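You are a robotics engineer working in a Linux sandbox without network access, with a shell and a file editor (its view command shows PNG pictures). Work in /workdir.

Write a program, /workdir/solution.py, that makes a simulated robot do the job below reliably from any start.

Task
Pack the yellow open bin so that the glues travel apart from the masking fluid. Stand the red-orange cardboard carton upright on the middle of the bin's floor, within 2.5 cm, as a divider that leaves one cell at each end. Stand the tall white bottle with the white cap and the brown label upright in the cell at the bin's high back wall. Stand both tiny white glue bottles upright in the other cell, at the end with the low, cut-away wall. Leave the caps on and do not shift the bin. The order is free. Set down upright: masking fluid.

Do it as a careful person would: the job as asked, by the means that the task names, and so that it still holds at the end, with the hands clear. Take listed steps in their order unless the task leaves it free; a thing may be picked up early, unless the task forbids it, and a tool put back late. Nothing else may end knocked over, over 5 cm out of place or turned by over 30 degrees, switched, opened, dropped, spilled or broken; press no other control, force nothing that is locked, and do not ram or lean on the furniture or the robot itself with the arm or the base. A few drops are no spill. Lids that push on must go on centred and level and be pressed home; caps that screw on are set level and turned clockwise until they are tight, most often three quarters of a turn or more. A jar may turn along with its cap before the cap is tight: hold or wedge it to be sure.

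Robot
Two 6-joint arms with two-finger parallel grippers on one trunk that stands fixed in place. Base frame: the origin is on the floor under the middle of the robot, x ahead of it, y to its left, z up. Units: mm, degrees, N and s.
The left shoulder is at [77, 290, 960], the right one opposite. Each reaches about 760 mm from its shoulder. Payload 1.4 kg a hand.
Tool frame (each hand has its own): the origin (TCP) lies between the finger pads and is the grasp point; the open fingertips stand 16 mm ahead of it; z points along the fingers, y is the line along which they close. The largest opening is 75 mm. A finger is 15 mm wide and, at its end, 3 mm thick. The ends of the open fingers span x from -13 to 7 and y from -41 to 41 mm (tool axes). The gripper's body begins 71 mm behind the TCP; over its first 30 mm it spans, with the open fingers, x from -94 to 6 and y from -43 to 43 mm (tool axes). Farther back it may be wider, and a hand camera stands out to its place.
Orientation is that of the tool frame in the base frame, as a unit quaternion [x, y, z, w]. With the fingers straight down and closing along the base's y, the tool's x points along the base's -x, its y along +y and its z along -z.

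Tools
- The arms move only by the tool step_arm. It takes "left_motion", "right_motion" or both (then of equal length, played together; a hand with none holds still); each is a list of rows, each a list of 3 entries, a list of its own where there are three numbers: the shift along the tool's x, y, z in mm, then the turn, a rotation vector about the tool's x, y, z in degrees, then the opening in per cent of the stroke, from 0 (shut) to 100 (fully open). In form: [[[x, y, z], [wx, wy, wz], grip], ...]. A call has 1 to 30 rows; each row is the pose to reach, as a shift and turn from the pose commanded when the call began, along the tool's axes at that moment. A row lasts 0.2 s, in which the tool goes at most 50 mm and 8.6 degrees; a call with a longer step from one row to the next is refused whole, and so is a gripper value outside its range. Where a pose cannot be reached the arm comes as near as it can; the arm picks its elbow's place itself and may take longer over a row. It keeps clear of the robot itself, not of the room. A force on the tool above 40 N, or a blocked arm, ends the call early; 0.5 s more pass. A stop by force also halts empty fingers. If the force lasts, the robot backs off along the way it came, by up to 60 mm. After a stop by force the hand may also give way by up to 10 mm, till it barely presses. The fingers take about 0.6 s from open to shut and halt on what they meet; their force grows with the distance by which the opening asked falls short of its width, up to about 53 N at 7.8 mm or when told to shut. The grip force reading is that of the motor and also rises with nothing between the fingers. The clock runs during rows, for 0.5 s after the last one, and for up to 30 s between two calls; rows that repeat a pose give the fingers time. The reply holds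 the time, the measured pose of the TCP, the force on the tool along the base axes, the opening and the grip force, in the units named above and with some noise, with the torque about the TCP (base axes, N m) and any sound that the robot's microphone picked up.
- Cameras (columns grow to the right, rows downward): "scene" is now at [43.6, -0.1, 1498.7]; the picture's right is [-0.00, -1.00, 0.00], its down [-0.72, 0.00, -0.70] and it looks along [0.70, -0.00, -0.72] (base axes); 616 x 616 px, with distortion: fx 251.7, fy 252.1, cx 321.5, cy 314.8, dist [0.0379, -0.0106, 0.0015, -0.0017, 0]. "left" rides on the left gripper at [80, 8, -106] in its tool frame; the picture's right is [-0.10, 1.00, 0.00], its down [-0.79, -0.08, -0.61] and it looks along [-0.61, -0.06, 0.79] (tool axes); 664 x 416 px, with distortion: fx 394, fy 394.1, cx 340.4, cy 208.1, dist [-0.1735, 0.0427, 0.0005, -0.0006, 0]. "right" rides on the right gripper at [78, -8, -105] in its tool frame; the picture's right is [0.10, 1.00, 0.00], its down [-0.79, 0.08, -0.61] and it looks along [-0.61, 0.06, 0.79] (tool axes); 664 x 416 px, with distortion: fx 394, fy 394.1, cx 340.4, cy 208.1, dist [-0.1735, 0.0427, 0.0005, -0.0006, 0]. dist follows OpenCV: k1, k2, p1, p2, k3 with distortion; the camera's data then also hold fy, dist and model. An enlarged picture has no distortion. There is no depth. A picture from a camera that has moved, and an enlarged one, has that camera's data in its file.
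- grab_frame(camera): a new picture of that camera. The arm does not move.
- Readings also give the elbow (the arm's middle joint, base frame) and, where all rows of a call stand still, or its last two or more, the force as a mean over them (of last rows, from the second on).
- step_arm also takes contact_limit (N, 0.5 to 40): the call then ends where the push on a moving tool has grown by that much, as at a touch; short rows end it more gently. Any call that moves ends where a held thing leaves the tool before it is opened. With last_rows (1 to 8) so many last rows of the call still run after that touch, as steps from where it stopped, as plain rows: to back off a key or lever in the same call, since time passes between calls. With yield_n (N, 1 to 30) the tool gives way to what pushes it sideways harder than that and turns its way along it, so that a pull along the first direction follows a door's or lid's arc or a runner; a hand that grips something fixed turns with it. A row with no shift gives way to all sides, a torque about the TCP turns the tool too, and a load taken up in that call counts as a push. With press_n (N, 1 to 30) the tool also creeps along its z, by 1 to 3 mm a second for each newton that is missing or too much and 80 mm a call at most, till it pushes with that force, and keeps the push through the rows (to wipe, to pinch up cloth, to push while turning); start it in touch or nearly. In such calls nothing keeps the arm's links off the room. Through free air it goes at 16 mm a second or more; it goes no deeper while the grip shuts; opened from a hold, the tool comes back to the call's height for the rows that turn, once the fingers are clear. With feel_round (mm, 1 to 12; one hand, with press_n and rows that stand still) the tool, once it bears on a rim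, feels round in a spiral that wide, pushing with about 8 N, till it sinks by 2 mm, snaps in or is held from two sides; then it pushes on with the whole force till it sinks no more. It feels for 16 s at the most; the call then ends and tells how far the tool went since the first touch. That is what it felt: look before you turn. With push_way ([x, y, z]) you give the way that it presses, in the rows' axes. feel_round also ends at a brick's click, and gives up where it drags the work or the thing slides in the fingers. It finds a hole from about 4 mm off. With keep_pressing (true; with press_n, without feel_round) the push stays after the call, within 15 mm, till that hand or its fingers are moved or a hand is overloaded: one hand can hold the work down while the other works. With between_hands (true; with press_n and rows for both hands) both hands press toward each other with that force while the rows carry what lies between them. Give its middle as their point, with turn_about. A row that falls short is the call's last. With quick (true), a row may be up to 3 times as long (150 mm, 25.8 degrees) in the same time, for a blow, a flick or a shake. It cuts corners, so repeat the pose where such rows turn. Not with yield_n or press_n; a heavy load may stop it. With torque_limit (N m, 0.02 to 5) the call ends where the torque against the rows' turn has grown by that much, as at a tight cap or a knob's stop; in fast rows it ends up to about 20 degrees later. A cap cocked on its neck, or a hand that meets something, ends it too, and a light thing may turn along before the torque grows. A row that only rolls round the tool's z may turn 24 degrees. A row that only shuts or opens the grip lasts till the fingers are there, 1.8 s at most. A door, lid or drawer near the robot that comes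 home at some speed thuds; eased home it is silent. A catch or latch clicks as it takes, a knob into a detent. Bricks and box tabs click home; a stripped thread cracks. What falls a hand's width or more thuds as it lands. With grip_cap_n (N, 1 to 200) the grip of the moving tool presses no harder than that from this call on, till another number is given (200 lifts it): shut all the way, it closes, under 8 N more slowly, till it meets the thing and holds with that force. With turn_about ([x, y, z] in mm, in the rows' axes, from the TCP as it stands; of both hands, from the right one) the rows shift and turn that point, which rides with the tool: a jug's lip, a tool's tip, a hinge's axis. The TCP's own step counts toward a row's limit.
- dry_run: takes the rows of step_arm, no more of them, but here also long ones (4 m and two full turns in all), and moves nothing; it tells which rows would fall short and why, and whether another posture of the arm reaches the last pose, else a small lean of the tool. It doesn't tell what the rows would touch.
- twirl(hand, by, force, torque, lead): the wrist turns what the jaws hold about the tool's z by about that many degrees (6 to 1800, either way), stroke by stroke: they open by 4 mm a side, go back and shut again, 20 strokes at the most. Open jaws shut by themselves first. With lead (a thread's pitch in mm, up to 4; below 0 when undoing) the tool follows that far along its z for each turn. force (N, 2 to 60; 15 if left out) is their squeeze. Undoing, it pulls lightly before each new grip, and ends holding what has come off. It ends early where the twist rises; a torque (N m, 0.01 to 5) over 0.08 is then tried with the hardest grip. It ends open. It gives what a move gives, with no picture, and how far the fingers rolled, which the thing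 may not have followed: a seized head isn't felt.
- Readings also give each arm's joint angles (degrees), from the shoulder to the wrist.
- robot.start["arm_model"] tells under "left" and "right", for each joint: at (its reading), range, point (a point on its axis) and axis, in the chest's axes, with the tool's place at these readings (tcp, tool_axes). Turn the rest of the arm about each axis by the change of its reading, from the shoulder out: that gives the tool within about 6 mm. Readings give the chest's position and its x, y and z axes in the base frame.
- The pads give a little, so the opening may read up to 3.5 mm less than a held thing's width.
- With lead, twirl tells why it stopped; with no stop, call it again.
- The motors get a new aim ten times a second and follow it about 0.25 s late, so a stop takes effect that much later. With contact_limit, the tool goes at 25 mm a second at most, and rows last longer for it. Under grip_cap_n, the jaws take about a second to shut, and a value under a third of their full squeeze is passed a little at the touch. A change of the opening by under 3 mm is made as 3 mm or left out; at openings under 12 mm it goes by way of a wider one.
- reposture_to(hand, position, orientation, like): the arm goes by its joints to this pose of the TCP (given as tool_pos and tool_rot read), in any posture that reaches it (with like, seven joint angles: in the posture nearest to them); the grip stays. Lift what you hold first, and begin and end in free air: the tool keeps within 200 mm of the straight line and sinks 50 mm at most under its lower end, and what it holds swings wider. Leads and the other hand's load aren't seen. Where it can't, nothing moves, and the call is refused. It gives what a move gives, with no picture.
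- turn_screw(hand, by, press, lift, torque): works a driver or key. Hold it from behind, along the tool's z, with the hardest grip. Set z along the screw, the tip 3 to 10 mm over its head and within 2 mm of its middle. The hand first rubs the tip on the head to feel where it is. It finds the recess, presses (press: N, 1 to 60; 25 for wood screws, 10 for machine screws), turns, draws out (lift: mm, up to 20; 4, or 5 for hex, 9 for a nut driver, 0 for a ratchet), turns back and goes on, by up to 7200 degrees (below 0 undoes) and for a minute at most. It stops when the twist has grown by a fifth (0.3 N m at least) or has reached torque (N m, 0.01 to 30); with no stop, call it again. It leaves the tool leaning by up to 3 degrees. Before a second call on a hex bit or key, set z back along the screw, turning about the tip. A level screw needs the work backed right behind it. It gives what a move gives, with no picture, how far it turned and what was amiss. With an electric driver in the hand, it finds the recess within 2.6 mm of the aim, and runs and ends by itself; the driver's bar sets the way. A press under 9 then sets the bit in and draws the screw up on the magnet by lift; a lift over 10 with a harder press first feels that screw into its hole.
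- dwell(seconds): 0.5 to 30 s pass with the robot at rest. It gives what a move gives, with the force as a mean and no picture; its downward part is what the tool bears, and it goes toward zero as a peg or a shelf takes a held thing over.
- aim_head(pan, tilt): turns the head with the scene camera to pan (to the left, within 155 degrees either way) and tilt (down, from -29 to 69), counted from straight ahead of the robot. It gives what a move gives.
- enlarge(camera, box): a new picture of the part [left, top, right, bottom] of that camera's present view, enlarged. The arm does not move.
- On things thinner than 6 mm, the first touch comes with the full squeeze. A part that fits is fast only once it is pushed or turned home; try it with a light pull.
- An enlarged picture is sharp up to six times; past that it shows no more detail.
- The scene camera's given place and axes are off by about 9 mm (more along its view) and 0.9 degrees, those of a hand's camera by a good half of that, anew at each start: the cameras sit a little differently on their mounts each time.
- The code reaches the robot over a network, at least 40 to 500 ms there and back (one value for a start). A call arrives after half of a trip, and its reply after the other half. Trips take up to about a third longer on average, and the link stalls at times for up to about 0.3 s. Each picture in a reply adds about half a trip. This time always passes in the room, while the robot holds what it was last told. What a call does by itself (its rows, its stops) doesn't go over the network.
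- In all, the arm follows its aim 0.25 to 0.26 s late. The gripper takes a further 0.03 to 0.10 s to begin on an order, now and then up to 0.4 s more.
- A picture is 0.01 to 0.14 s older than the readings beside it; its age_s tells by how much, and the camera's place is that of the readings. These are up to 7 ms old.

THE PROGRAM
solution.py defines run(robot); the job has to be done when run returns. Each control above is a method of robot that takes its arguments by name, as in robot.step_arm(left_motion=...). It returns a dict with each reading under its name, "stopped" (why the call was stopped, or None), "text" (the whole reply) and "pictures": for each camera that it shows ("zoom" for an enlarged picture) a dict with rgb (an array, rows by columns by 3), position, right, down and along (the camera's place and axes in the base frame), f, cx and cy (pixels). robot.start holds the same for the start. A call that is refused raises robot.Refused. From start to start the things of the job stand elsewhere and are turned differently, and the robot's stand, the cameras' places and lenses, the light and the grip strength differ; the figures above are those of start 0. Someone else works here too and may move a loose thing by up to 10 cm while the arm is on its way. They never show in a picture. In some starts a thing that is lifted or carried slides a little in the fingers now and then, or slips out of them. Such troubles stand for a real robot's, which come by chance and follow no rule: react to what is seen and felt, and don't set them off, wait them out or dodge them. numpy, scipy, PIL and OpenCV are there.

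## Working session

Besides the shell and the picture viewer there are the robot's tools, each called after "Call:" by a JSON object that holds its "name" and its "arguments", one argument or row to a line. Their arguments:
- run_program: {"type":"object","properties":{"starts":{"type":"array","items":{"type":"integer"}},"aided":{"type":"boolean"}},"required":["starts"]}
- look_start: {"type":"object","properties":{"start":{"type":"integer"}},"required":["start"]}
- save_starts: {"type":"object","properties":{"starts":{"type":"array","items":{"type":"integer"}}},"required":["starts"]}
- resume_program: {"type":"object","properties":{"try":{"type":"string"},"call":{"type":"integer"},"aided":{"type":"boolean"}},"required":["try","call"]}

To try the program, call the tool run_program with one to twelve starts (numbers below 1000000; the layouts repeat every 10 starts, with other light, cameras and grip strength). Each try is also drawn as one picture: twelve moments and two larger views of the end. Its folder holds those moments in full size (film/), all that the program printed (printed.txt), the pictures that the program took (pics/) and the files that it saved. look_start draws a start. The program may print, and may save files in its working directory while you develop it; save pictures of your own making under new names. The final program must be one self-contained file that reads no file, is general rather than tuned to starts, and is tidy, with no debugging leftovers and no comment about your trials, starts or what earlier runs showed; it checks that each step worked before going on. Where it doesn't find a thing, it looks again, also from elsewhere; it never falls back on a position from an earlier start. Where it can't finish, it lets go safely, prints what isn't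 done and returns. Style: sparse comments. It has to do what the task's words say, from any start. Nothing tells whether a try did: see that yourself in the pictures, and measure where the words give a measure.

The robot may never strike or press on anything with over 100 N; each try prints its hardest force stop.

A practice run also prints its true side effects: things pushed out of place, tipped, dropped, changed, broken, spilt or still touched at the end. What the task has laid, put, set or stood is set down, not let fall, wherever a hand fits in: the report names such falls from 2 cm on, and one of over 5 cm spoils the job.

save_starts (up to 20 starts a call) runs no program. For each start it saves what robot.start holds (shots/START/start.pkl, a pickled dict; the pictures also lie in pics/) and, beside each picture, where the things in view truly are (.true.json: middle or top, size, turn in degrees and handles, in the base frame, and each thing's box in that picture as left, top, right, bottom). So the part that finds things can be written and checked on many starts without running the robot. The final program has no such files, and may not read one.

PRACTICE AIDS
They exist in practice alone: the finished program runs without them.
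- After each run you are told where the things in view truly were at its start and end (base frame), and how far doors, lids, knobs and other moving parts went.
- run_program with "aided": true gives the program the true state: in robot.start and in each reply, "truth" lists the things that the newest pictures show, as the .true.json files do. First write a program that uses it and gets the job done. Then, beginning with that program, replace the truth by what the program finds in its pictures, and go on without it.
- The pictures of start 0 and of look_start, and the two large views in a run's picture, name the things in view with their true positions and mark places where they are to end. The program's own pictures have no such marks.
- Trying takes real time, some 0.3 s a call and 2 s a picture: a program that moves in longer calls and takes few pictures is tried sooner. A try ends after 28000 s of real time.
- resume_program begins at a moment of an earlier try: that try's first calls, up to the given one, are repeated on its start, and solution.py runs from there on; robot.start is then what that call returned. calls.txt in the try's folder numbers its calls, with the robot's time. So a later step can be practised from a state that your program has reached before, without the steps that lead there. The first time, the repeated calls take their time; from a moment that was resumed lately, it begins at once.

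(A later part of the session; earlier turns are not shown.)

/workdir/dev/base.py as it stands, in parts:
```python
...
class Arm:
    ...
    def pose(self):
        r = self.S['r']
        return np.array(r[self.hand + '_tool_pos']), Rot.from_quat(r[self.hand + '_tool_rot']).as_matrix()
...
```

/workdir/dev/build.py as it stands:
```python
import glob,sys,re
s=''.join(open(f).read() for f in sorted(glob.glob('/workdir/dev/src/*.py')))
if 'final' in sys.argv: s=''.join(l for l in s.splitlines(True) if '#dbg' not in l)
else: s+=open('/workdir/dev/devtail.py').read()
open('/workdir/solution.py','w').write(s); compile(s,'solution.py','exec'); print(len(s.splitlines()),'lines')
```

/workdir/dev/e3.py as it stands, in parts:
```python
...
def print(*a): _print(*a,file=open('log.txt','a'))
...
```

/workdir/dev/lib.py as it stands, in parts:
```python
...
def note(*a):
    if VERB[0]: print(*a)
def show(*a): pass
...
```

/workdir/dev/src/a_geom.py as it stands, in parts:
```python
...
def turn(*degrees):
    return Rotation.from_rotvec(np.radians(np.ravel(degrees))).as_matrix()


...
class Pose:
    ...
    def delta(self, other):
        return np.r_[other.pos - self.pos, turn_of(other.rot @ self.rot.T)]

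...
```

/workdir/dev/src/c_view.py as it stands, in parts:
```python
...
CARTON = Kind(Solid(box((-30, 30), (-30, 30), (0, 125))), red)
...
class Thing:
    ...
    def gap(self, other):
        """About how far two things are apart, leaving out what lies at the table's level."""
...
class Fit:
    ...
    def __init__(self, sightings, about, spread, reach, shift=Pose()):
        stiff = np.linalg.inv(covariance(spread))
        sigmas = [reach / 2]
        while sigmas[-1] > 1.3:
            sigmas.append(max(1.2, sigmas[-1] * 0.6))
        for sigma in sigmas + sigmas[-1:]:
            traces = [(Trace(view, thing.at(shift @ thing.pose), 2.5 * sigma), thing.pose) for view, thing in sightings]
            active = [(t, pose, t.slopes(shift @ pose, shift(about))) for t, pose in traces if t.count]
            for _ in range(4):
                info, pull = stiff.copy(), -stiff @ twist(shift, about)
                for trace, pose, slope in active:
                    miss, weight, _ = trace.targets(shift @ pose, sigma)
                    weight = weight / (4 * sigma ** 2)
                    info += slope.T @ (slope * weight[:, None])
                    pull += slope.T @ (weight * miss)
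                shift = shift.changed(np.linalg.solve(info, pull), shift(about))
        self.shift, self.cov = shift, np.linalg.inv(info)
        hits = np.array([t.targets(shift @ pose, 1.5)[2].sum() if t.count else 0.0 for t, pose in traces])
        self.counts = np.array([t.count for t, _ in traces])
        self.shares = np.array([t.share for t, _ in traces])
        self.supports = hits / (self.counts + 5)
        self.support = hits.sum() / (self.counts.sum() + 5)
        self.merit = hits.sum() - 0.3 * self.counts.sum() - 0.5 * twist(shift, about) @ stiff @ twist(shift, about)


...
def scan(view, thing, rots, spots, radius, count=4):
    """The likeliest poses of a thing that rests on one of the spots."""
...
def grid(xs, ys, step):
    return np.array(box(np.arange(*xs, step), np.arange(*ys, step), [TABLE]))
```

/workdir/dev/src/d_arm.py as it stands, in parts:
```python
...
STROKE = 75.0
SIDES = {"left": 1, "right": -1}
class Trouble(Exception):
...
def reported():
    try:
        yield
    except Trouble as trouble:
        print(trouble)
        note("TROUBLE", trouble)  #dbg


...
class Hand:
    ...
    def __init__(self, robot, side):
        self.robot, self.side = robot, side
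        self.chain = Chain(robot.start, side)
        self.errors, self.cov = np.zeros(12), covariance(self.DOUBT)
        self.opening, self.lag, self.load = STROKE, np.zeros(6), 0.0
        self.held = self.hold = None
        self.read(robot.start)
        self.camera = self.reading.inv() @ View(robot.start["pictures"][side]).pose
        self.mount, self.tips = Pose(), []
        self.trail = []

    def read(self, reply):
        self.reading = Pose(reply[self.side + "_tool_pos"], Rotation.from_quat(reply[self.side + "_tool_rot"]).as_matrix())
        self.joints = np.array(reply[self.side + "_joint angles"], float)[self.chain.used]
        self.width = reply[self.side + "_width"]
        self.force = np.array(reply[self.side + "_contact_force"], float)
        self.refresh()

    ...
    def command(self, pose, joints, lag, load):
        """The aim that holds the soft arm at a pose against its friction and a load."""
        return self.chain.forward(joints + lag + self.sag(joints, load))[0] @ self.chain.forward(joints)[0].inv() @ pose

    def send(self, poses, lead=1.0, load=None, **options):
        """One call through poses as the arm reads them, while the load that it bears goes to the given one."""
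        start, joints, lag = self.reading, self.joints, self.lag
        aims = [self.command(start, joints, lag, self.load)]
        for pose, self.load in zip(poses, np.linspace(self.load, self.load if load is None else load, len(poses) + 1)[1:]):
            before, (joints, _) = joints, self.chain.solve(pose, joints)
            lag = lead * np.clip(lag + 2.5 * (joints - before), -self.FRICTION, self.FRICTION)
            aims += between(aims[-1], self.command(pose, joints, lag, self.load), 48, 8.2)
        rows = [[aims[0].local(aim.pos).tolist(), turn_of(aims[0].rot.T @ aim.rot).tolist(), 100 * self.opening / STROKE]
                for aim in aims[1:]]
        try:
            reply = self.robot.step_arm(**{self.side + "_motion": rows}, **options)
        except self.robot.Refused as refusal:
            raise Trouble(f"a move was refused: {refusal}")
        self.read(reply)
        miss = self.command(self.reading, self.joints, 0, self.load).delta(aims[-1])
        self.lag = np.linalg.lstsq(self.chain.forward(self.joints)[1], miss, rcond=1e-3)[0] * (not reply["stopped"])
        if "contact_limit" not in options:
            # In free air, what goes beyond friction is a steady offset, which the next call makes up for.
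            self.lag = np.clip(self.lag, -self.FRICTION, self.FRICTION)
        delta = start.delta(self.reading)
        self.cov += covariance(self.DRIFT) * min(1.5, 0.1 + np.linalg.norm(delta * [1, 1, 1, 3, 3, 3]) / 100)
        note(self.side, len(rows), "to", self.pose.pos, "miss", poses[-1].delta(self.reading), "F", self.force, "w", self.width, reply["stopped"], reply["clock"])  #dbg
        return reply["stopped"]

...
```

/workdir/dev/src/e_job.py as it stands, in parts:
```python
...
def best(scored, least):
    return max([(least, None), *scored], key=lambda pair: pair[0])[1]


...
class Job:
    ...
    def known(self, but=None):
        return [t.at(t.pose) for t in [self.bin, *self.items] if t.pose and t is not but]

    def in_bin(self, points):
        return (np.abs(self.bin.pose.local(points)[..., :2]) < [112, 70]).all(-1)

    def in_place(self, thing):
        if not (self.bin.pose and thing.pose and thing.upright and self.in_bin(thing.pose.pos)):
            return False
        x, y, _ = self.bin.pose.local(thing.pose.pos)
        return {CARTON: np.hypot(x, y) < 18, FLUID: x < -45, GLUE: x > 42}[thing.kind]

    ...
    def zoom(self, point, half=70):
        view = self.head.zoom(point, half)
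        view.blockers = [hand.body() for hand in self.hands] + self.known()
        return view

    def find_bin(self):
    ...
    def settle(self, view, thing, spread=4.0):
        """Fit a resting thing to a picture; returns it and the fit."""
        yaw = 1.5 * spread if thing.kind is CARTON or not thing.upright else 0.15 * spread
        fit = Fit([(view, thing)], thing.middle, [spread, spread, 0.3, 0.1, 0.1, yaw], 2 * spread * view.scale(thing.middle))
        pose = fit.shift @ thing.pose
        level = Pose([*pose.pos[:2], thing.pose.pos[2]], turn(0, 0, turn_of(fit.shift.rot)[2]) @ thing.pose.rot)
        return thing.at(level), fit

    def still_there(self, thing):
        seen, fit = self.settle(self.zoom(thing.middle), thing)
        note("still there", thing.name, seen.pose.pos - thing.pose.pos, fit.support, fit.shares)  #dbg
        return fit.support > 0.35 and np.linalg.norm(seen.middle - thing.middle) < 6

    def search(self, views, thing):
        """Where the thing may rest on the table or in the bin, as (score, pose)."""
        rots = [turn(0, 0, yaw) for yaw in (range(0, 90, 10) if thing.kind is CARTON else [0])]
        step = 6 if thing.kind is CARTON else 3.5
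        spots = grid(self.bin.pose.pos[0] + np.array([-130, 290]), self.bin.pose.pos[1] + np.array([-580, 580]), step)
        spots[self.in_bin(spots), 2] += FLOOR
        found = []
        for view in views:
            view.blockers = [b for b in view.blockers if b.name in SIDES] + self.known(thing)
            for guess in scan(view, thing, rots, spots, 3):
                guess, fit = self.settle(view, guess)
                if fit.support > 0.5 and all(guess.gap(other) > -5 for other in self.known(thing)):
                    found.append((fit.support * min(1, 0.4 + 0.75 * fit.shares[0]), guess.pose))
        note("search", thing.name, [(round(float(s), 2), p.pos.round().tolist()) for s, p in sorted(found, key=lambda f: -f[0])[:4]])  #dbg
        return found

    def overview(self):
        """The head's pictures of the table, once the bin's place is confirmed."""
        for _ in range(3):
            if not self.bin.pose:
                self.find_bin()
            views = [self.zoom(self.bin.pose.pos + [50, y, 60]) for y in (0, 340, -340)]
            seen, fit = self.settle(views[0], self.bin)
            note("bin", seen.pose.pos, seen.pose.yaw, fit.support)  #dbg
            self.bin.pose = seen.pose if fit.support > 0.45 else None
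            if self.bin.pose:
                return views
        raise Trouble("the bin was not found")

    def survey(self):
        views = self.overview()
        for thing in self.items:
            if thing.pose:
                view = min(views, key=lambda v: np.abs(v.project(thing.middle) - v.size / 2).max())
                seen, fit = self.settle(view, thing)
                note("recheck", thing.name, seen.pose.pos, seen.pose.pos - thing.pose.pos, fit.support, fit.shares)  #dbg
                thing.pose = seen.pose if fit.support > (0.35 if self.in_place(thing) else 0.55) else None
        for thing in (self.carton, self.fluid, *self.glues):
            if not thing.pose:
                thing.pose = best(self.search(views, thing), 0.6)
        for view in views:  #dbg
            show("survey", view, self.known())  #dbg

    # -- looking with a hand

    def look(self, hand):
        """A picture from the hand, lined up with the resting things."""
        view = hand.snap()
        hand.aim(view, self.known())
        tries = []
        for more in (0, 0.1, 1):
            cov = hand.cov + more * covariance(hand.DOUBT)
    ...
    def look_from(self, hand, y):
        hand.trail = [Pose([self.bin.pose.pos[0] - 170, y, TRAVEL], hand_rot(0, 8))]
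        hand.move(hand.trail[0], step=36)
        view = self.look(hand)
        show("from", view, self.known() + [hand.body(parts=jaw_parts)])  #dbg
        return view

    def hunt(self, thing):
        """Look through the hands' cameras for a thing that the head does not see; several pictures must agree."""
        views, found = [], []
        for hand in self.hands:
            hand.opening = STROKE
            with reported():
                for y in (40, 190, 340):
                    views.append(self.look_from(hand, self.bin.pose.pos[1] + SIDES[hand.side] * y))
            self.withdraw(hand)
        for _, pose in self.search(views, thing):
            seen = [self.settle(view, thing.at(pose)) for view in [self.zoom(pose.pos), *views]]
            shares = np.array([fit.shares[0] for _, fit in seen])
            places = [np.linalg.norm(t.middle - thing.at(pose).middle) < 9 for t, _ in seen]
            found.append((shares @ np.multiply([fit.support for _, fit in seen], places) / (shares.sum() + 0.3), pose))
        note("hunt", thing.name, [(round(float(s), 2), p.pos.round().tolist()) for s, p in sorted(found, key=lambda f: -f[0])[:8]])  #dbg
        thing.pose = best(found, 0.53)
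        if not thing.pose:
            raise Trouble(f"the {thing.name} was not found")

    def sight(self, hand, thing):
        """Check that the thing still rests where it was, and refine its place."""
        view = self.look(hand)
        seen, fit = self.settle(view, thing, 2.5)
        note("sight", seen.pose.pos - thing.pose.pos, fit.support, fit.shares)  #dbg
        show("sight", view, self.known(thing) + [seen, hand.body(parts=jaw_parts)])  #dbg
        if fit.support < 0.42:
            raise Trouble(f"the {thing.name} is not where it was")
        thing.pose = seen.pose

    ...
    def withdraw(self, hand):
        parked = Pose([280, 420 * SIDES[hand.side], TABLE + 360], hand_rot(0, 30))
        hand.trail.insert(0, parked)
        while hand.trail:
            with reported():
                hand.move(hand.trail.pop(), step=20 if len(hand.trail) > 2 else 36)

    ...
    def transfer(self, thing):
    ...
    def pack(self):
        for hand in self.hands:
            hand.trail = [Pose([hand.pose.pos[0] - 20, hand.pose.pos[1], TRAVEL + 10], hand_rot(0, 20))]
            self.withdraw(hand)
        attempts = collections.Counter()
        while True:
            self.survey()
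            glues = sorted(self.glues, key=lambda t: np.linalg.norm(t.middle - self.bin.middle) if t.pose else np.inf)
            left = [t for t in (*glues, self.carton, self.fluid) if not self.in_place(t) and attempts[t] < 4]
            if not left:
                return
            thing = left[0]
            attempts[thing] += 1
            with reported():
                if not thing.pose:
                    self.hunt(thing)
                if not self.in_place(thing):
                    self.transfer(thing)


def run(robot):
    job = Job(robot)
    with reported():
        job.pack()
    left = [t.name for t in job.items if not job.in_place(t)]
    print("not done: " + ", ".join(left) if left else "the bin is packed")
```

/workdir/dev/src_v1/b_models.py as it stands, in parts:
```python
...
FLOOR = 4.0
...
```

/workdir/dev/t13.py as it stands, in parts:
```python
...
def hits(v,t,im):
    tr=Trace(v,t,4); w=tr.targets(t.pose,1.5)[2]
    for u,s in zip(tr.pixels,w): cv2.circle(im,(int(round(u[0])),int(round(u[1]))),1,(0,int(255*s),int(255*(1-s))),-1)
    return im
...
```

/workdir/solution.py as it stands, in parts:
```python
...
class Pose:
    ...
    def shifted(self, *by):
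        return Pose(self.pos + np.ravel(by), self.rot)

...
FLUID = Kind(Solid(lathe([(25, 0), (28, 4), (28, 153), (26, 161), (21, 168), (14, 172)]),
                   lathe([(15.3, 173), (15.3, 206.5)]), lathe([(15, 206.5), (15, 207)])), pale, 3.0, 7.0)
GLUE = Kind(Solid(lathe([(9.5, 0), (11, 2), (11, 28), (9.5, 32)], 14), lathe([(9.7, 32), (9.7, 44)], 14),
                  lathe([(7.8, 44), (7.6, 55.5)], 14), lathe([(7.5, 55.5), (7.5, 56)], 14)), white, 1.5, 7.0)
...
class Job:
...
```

```bash
cd /workdir/dev; python - <<'P'
s=open('src/d_arm.py').read()
s=s.replace("        aims = [self.command(start, joints, lag, self.load)]\n","        aims = [self.halt or self.command(start, joints, lag, self.load)]\n")
s=s.replace('''        miss = self.command(self.reading, self.joints, 0, self.load).delta(aims[-1])
''','''        self.halt = self.reading if reply["stopped"] else None
        miss = self.command(self.reading, self.joints, 0, self.load).delta(aims[-1])
''')
s=s.replace("        self.held = self.hold = None\n","        self.held = self.hold = self.halt = None\n")
open('src/d_arm.py','w').write(s)

s=open('src/e_job.py').read()
old=s[s.index("    def still_there(self"):s.index("    def search(self")]
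new='''    def inspect(self, thing):
        return self.settle(self.zoom(thing.middle), thing)

    def still_there(self, thing):
        seen, fit = self.inspect(thing)
        note("still there", thing.name, seen.pose.pos - thing.pose.pos, fit.support, fit.shares)  #dbg
        return fit.support > 0.35 and np.linalg.norm(seen.middle - thing.middle) < 6

'''
s=s.replace(old,new)
old=s[s.index("    def search(self"):s.index("    # -- looking with a hand")]
new='''    def search(self, views, thing):
        """Where the thing may rest on the table or in the bin, the likeliest first."""
        rots = [turn(0, 0, yaw) for yaw in (range(0, 90, 10) if thing.kind is CARTON else [0])]
        step = 6 if thing.kind is CARTON else 3.5
        spots = grid(self.bin.pose.pos[0] + np.array([-130, 290]), self.bin.pose.pos[1] + np.array([-580, 580]), step)
        spots[self.in_bin(spots), 2] += FLOOR
        found = []
        for view in views:
            view.blockers = [b for b in view.blockers if b.name in SIDES] + self.known(thing)
            for guess in scan(view, thing, rots, spots, 3):
                guess, fit = self.settle(view, guess)
                if fit.support > 0.5 and all(guess.gap(other) > -5 for other in self.known(thing)):
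                    found.append((fit.score, guess))
        note("search", thing.name, [(round(float(s), 2), t.pose.pos.round().tolist()) for s, t in sorted(found, key=lambda f: -f[0])[:4]])  #dbg
        return [guess for _, guess in sorted(found, key=lambda pair: -pair[0])]

    def check_bin(self):
        for _ in range(3):
            if not self.bin.pose:
                self.find_bin()
            seen, fit = self.inspect(self.bin)
            note("bin", seen.pose.pos, seen.pose.yaw, fit.support)  #dbg
            self.bin.pose = seen.pose if fit.support > 0.45 else None
            if self.bin.pose:
                return
        raise Trouble("the bin was not found")

    def survey(self):
        """Check with the head where everything is."""
        self.check_bin()
        for thing in self.items:
            if thing.pose:
                seen, fit = self.inspect(thing)
                note("recheck", thing.name, seen.pose.pos, seen.pose.pos - thing.pose.pos, fit.support, fit.shares)  #dbg
                thing.pose = seen.pose if fit.support > (0.4 if self.in_place(thing) else 0.55) else None
        missing = self.missing()
        views = [self.zoom(self.bin.pose.pos + [50, y, 60]) for y in (0, 310, -310) if missing]
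        for thing in missing:
            closer = [self.inspect(guess) for guess in self.search(views, thing)[:3]]
            note("closer", [(round(float(f.score), 2), t.pose.pos.round().tolist()) for t, f in closer])  #dbg
            thing.pose = best([(fit.score, seen.pose) for seen, fit in closer], 0.6)
        for view in views:  #dbg
            show("survey", view, self.known())  #dbg

'''
s=s.replace(old,new)
s=s.replace('''    def in_bin(self, points):''','''    def missing(self):
        return [t for t in (self.carton, self.fluid, *self.glues) if not t.pose]

    def in_bin(self, points):''')
old=s[s.index("    def hunt(self"):s.index("    def sight(self")]
new='''    def hunt(self):
        """Look through the hands' cameras for what the head did not find; several pictures must agree."""
        views = []
        for hand in self.hands:
            hand.opening = STROKE
            with reported():
                for y in (40, 190, 340):
                    views.append(self.look_from(hand, self.bin.pose.pos[1] + SIDES[hand.side] * y))
            self.withdraw(hand)
        for thing in self.missing():
            found = []
            for guess in self.search(views, thing)[:8]:
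                looks = [self.inspect(guess)] + [self.settle(view, guess) for view in views]
                agreed = sum(fit.shares[0] * fit.support for seen, fit in looks
                             if np.linalg.norm(seen.middle - guess.middle) < 9)
                found.append((agreed / (0.3 + sum(fit.shares[0] for _, fit in looks)), guess.pose))
            note("hunt", thing.name, [(round(float(s), 2), p.pos.round().tolist()) for s, p in sorted(found, key=lambda f: -f[0])[:8]])  #dbg
            thing.pose = best(found, 0.56)
            if not thing.pose:
                print(f"the {thing.name} was not found")

'''
s=s.replace(old,new)
s=s.replace("if fit.support < 0.42:","if fit.support < 0.38:")
old=s[s.index("        attempts = collections.Counter()"):s.index("def run(robot)")]
new='''        attempts, hunts = collections.Counter(), 3
        while True:
            self.survey()
            if self.missing() and hunts:
                hunts -= 1
                self.hunt()
            glues = sorted((t for t in self.glues if t.pose), key=lambda t: np.linalg.norm(t.middle - self.bin.middle))
            left = [t for t in (*glues, self.carton, self.fluid) if t.pose and not self.in_place(t) and attempts[t] < 4]
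            if not left:
                return
            attempts[left[0]] += 1
            with reported():
                self.transfer(left[0])


'''
s=s.replace(old,new)
open('src/e_job.py','w').write(s)
s=open('src/c_view.py').read()
s=s.replace('''        self.merit = hits.sum()''','''        self.score = self.support * min(1, 0.4 + 0.75 * self.shares.max())
        self.merit = hits.sum()''')
open('src/c_view.py','w').write(s)
P
python build.py; grep -n "overview" src/*.py *.py
```

```text
1376 lines
stest.py:17:    j=Job(R()); views=j.overview(); out=run; T=truth(int(run.split('start')[1])); M=j.bin.pose@T['bin'].inv(); t0=time.time()
```

```bash
cd /workdir/dev; cat > v/inject.py <<'P'
_n=collections.Counter(); _tr=Job.transfer; _td=Job.touch_down
def _transfer(self, thing):
    _n[thing]+=1
    if _n[thing]==1 and thing is not self.glues[0]:
        thing.pose=thing.pose.shifted({GLUE:(-25,25,0),CARTON:(-20,-30,0),FLUID:(-50,-40,0)}[thing.kind]); note('INJECT move')
    return _tr(self, thing)
def _touch(self, hand, goal):
    if _n[hand.held]==2 and self.in_bin(goal.pos):
        raise Trouble('injected')
    return _td(self, hand, goal)
Job.transfer=_transfer; Job.touch_down=_touch
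P
python build.py; cat v/inject.py >> ../solution.py
```

```text
1376 lines
```

Call:
{"name": "run_program", "arguments": {
  "starts": [3,4,5,16],
  "aided": true
}}

```text
start 3: the program ran to its end; ended at 510 s after 334 calls; force stops 0; side effects: none; picture: runs/015_start3/film.png
truly, at the start (base frame, mm): putty carton middle [496.0, -180.0, 802.0], turned 17.0 degrees; parts bin top [432.0, 76.0, 744.0], turned -180.0 degrees; masking fluid bottle middle [566.0, -55.0, 842.0], turned -90.0 degrees; glue bottle middle [408.0, 224.0, 762.0], turned -90.0 degrees; glue bottle middle [434.0, 284.0, 762.0], turned -90.0 degrees; lid middle [408.0, 224.0, 784.0], turned -90.0 degrees; parts bin middle [432.0, 76.0, 802.0], turned -180.0 degrees; lid middle [434.0, 284.0, 784.0], turned -90.0 degrees; cool button middle [523.0, 194.0, 770.0], slid to -0.0 (shut 0.0, open 3.0); preheat button middle [526.0, 218.0, 770.0], slid to -0.0 (shut 0.0, open 3.0); print button middle [528.0, 242.0, 770.0], slid to -0.0 (shut 0.0, open 3.0); hex driver middle [485.0, 364.0, 750.0], turned 54.0 degrees; lid middle [566.0, -55.0, 930.0], turned -90.0 degrees; print head middle [647.0, 281.0, 1011.0], slid to -0.0 (shut -90.0, open 30.0); needle file middle [571.0, 58.0, 745.0], turned 96.0 degrees; left rear truck wheel middle [404.0, 519.0, 793.0], turned to 0.0 degrees (shut 0.0, open 360.0)
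truly, at the end (base frame, mm): putty carton middle [431.0, 81.0, 806.0], turned 1.0 degrees; masking fluid bottle middle [439.0, 17.0, 846.0], turned -27.0 degrees; glue bottle middle [414.0, 164.0, 766.0], turned 91.0 degrees; glue bottle middle [436.0, 136.0, 766.0], turned -169.0 degrees; left rear truck wheel middle [404.0, 519.0, 793.0], turned to 0.0 degrees (shut 0.0, open 360.0); truck body shell middle [500.0, 667.0, 892.0], turned -90.0 degrees; hex driver middle [488.0, 365.0, 750.0], turned 54.0 degrees; long nose pliers middle [426.0, 583.0, 744.0], turned -90.0 degrees; print head middle [647.0, 281.0, 1011.0], slid to -0.0 (shut -90.0, open 30.0); battery pack middle [478.0, 660.0, 834.0], turned -90.0 degrees; lid middle [414.0, 164.0, 788.0], turned 91.0 degrees; light bar switch middle [562.0, 404.0, 765.0], turned to 12.0 degrees (shut -12.0, open 12.0); truck power switch middle [557.0, 638.0, 837.0], turned to -12.0 degrees (shut -12.0, open 12.0); lid middle [436.0, 136.0, 788.0], turned -169.0 degrees; printer gantry middle [707.0, 342.0, 1022.0], slid to -0.0 (shut -158.0, open 60.0)
truly, parts that move: cool button slides from 0 (shut) to 3 (open) mm: -0 at the start, -0 to -0 on the way, -0 at the end; preheat button slides from 0 (shut) to 3 (open) mm: -0 at the start, -0 to -0 on the way, -0 at the end; print button slides from 0 (shut) to 3 (open) mm: -0 at the start, -0 to -0 on the way, -0 at the end; print head slides from -90 (shut) to 30 (open) mm: -0 at the start, -0 to -0 on the way, -0 at the end; left rear truck wheel turns from 0 (shut) to 360 (open) degrees: 0 at the start, 0 to 0 on the way, 0 at the end; long nose pliers handle turns from -4 (shut) to 24 (open) degrees: 0 at the start, 0 to 0 on the way, 0 at the end; light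 bar switch turns from -12 (shut) to 12 (open) degrees: 12 at the start, 12 to 12 on the way, 12 at the end; printer gantry slides from -158 (shut) to 60 (open) mm: -0 at the start, -0 to -0 on the way, -0 at the end
the second glue is not where it was
there is no clear way for the second glue
the carton is not where it was
injected
the masking fluid is not in the fingers
the masking fluid is not in the fingers
the bin is packed

start 4: the program ran to its end; ended at 512 s after 366 calls; force stops 0; side effects: none; picture: runs/015_start4/film.png
truly, at the start (base frame, mm): putty carton middle [517.0, -239.0, 802.0], turned -105.0 degrees; parts bin top [440.0, 0.0, 744.0], turned 180.0 degrees; masking fluid bottle middle [559.0, -123.0, 842.0], turned -2.0 degrees; glue bottle middle [408.0, 174.0, 762.0], turned -90.0 degrees; glue bottle middle [434.0, 234.0, 762.0], turned -90.0 degrees; lid middle [408.0, 174.0, 784.0], turned -90.0 degrees; lid middle [434.0, 234.0, 784.0], turned -90.0 degrees; parts bin middle [440.0, 0.0, 802.0], turned 180.0 degrees; cool button middle [523.0, 144.0, 770.0], slid to -0.0 (shut 0.0, open 3.0); preheat button middle [526.0, 168.0, 770.0], slid to -0.0 (shut 0.0, open 3.0); hex driver middle [485.0, 314.0, 750.0], turned 54.0 degrees; print button middle [528.0, 192.0, 770.0], slid to -0.0 (shut 0.0, open 3.0); printer power switch middle [535.0, 106.0, 765.0], turned to 12.0 degrees (shut -12.0, open 12.0); print head middle [647.0, 231.0, 1011.0], slid to -0.0 (shut -90.0, open 30.0); left rear truck wheel middle [404.0, 469.0, 793.0], turned to 0.0 degrees (shut 0.0, open 360.0); lid middle [559.0, -123.0, 930.0], turned -2.0 degrees
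truly, at the end (base frame, mm): putty carton middle [438.0, 6.0, 806.0], turned -91.0 degrees; masking fluid bottle middle [444.0, -62.0, 846.0], turned 62.0 degrees; glue bottle middle [429.0, 87.0, 766.0], turned 172.0 degrees; glue bottle middle [447.0, 57.0, 766.0], turned -166.0 degrees; left rear truck wheel middle [404.0, 469.0, 793.0], turned to 0.0 degrees (shut 0.0, open 360.0); truck body shell middle [500.0, 617.0, 892.0], turned -90.0 degrees; battery pack middle [478.0, 610.0, 834.0], turned -90.0 degrees; long nose pliers middle [426.0, 533.0, 744.0], turned -90.0 degrees; hex driver middle [485.0, 314.0, 750.0], turned 54.0 degrees; print head middle [647.0, 231.0, 1011.0], slid to -0.0 (shut -90.0, open 30.0); truck power switch middle [557.0, 588.0, 837.0], turned to -12.0 degrees (shut -12.0, open 12.0); light bar switch middle [562.0, 354.0, 765.0], turned to 12.0 degrees (shut -12.0, open 12.0); lid middle [444.0, -62.0, 934.0], turned 62.0 degrees; right rear truck wheel middle [596.0, 469.0, 793.0], turned to 0.0 degrees (shut 0.0, open 360.0); model truck middle [500.0, 641.0, 834.0], turned -90.0 degrees
truly, parts that move: cool button slides from 0 (shut) to 3 (open) mm: -0 at the start, -0 to -0 on the way, -0 at the end; preheat button slides from 0 (shut) to 3 (open) mm: -0 at the start, -0 to -0 on the way, -0 at the end; print button slides from 0 (shut) to 3 (open) mm: -0 at the start, -0 to -0 on the way, -0 at the end; printer power switch turns from -12 (shut) to 12 (open) degrees: 12 at the start, 12 to 12 on the way, 12 at the end; print head slides from -90 (shut) to 30 (open) mm: -0 at the start, -0 to -0 on the way, -0 at the end; left rear truck wheel turns from 0 (shut) to 360 (open) degrees: 0 at the start, 0 to 0 on the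 way, 0 at the end; right rear truck wheel turns from 0 (shut) to 360 (open) degrees: 0 at the start, 0 to 0 on the way, 0 at the end; truck power switch turns from -12 (shut) to 12 (open) degrees: -12 at the start, -12 to -12 on the way, -12 at the end
the second glue is not where it was
injected
the carton is not where it was
injected
the masking fluid is not where it was
injected
the bin is packed

start 5: the program ran to its end; ended at 559 s after 358 calls; force stops 0; side effects: none; picture: runs/015_start5/film.png
truly, at the start (base frame, mm): putty carton middle [489.0, -226.0, 802.0], turned -1.0 degrees; parts bin top [476.0, -4.0, 744.0], turned -178.0 degrees; masking fluid bottle middle [606.0, -214.0, 842.0], turned 156.0 degrees; glue bottle middle [458.0, 174.0, 762.0], turned -90.0 degrees; glue bottle middle [484.0, 234.0, 762.0], turned -90.0 degrees; lid middle [458.0, 174.0, 784.0], turned -90.0 degrees; lid middle [484.0, 234.0, 784.0], turned -90.0 degrees; parts bin middle [476.0, -4.0, 802.0], turned -178.0 degrees; cool button middle [573.0, 144.0, 770.0], slid to -0.0 (shut 0.0, open 3.0); preheat button middle [576.0, 168.0, 770.0], slid to -0.0 (shut 0.0, open 3.0); print button middle [578.0, 192.0, 770.0], slid to -0.0 (shut 0.0, open 3.0); hex driver middle [535.0, 314.0, 750.0], turned 54.0 degrees; print head middle [697.0, 231.0, 1011.0], slid to -0.0 (shut -90.0, open 30.0); lid middle [606.0, -214.0, 930.0], turned 156.0 degrees; left rear truck wheel middle [454.0, 469.0, 793.0], turned to 0.0 degrees (shut 0.0, open 360.0); light bar switch middle [612.0, 354.0, 765.0], turned to 12.0 degrees (shut -12.0, open 12.0)
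truly, at the end (base frame, mm): putty carton middle [477.0, 0.0, 806.0], turned 3.0 degrees; masking fluid bottle middle [483.0, -67.0, 846.0], turned -136.0 degrees; glue bottle middle [481.0, 84.0, 766.0], turned 172.0 degrees; glue bottle middle [463.0, 49.0, 766.0], turned -164.0 degrees; left rear truck wheel middle [454.0, 469.0, 793.0], turned to 0.0 degrees (shut 0.0, open 360.0); truck body shell middle [550.0, 617.0, 892.0], turned -90.0 degrees; battery pack middle [528.0, 610.0, 834.0], turned -90.0 degrees; long nose pliers middle [476.0, 533.0, 744.0], turned -90.0 degrees; lid middle [483.0, -67.0, 934.0], turned -136.0 degrees; hex driver middle [537.0, 315.0, 750.0], turned 54.0 degrees
truly, parts that move: cool button slides from 0 (shut) to 3 (open) mm: -0 at the start, -0 to -0 on the way, -0 at the end; preheat button slides from 0 (shut) to 3 (open) mm: -0 at the start, -0 to -0 on the way, -0 at the end; print button slides from 0 (shut) to 3 (open) mm: -0 at the start, -0 to -0 on the way, -0 at the end; print head slides from -90 (shut) to 30 (open) mm: -0 at the start, -0 to -0 on the way, -0 at the end; left rear truck wheel turns from 0 (shut) to 360 (open) degrees: 0 at the start, 0 to 0 on the way, 0 at the end; light bar switch turns from -12 (shut) to 12 (open) degrees: 12 at the start, 12 to 12 on the way, 12 at the end; print bed slides from -30 (shut) to 110 (open) mm: 0 at the start, 0 to 0 on the way, 0 at the end; printer power switch turns from -12 (shut) to 12 (open) degrees: 12 at the start, 12 to 12 on the way, 12 at the end
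the second glue is not where it was
injected
the carton is not where it was
injected
the masking fluid is not where it was
injected
the bin is packed

start 16: the program ran to its end; ended at 561 s after 333 calls; force stops 0; side effects: none; picture: runs/015_start16/film.png
truly, at the start (base frame, mm): putty carton middle [459.0, -228.0, 802.0], turned -4.0 degrees; parts bin top [440.0, 50.0, 744.0], turned 180.0 degrees; masking fluid bottle middle [532.0, -123.0, 842.0], turned 176.0 degrees; glue bottle middle [408.0, 224.0, 762.0], turned -90.0 degrees; glue bottle middle [434.0, 284.0, 762.0], turned -90.0 degrees; lid middle [408.0, 224.0, 784.0], turned -90.0 degrees; lid middle [532.0, -123.0, 930.0], turned 176.0 degrees; lid middle [434.0, 284.0, 784.0], turned -90.0 degrees; parts bin middle [440.0, 50.0, 802.0], turned 180.0 degrees; cool button middle [523.0, 194.0, 770.0], slid to -0.0 (shut 0.0, open 3.0); preheat button middle [526.0, 218.0, 770.0], slid to -0.0 (shut 0.0, open 3.0); print button middle [528.0, 242.0, 770.0], slid to -0.0 (shut 0.0, open 3.0); hex driver middle [485.0, 364.0, 750.0], turned 54.0 degrees; print head middle [647.0, 281.0, 1011.0], slid to -0.0 (shut -90.0, open 30.0); left rear truck wheel middle [404.0, 519.0, 793.0], turned to 0.0 degrees (shut 0.0, open 360.0); cordless drill middle [675.0, -101.0, 870.0], turned -123.0 degrees
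truly, at the end (base frame, mm): putty carton middle [436.0, 56.0, 806.0], turned -1.0 degrees; masking fluid bottle middle [445.0, -9.0, 846.0], turned -107.0 degrees; glue bottle middle [428.0, 138.0, 766.0], turned 172.0 degrees; glue bottle middle [448.0, 106.0, 766.0], turned -171.0 degrees; left rear truck wheel middle [404.0, 519.0, 793.0], turned to 0.0 degrees (shut 0.0, open 360.0); print head middle [647.0, 281.0, 1011.0], slid to -0.0 (shut -90.0, open 30.0); truck body shell middle [500.0, 667.0, 892.0], turned -90.0 degrees; hex driver middle [485.0, 364.0, 750.0], turned 54.0 degrees; long nose pliers middle [426.0, 583.0, 744.0], turned -90.0 degrees; battery pack middle [478.0, 660.0, 834.0], turned -90.0 degrees; printer gantry middle [707.0, 342.0, 1022.0], slid to -0.0 (shut -158.0, open 60.0); lid middle [428.0, 138.0, 788.0], turned 172.0 degrees; filament tube middle [706.0, 296.0, 1077.0]; light bar switch middle [562.0, 404.0, 765.0], turned to 12.0 degrees (shut -12.0, open 12.0); head cable middle [708.0, 283.0, 1080.0]; truck power switch middle [557.0, 638.0, 837.0], turned to -12.0 degrees (shut -12.0, open 12.0)
truly, parts that move: cool button slides from 0 (shut) to 3 (open) mm: -0 at the start, -0 to -0 on the way, -0 at the end; preheat button slides from 0 (shut) to 3 (open) mm: -0 at the start, -0 to -0 on the way, -0 at the end; print button slides from 0 (shut) to 3 (open) mm: -0 at the start, -0 to -0 on the way, -0 at the end; print head slides from -90 (shut) to 30 (open) mm: -0 at the start, -0 to -0 on the way, -0 at the end; left rear truck wheel turns from 0 (shut) to 360 (open) degrees: 0 at the start, 0 to 0 on the way, 0 at the end; long nose pliers handle turns from -4 (shut) to 24 (open) degrees: 0 at the start, 0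 to 0 on the way, 0 at the end; light bar switch turns from -12 (shut) to 12 (open) degrees: 12 at the start, 12 to 12 on the way, 12 at the end; printer gantry slides from -158 (shut) to 60 (open) mm: -0 at the start, -0 to -0 on the way, -0 at the end
the second glue is not where it was
injected
the carton is not where it was
injected
the masking fluid is not where it was
injected
the bin is packed
```

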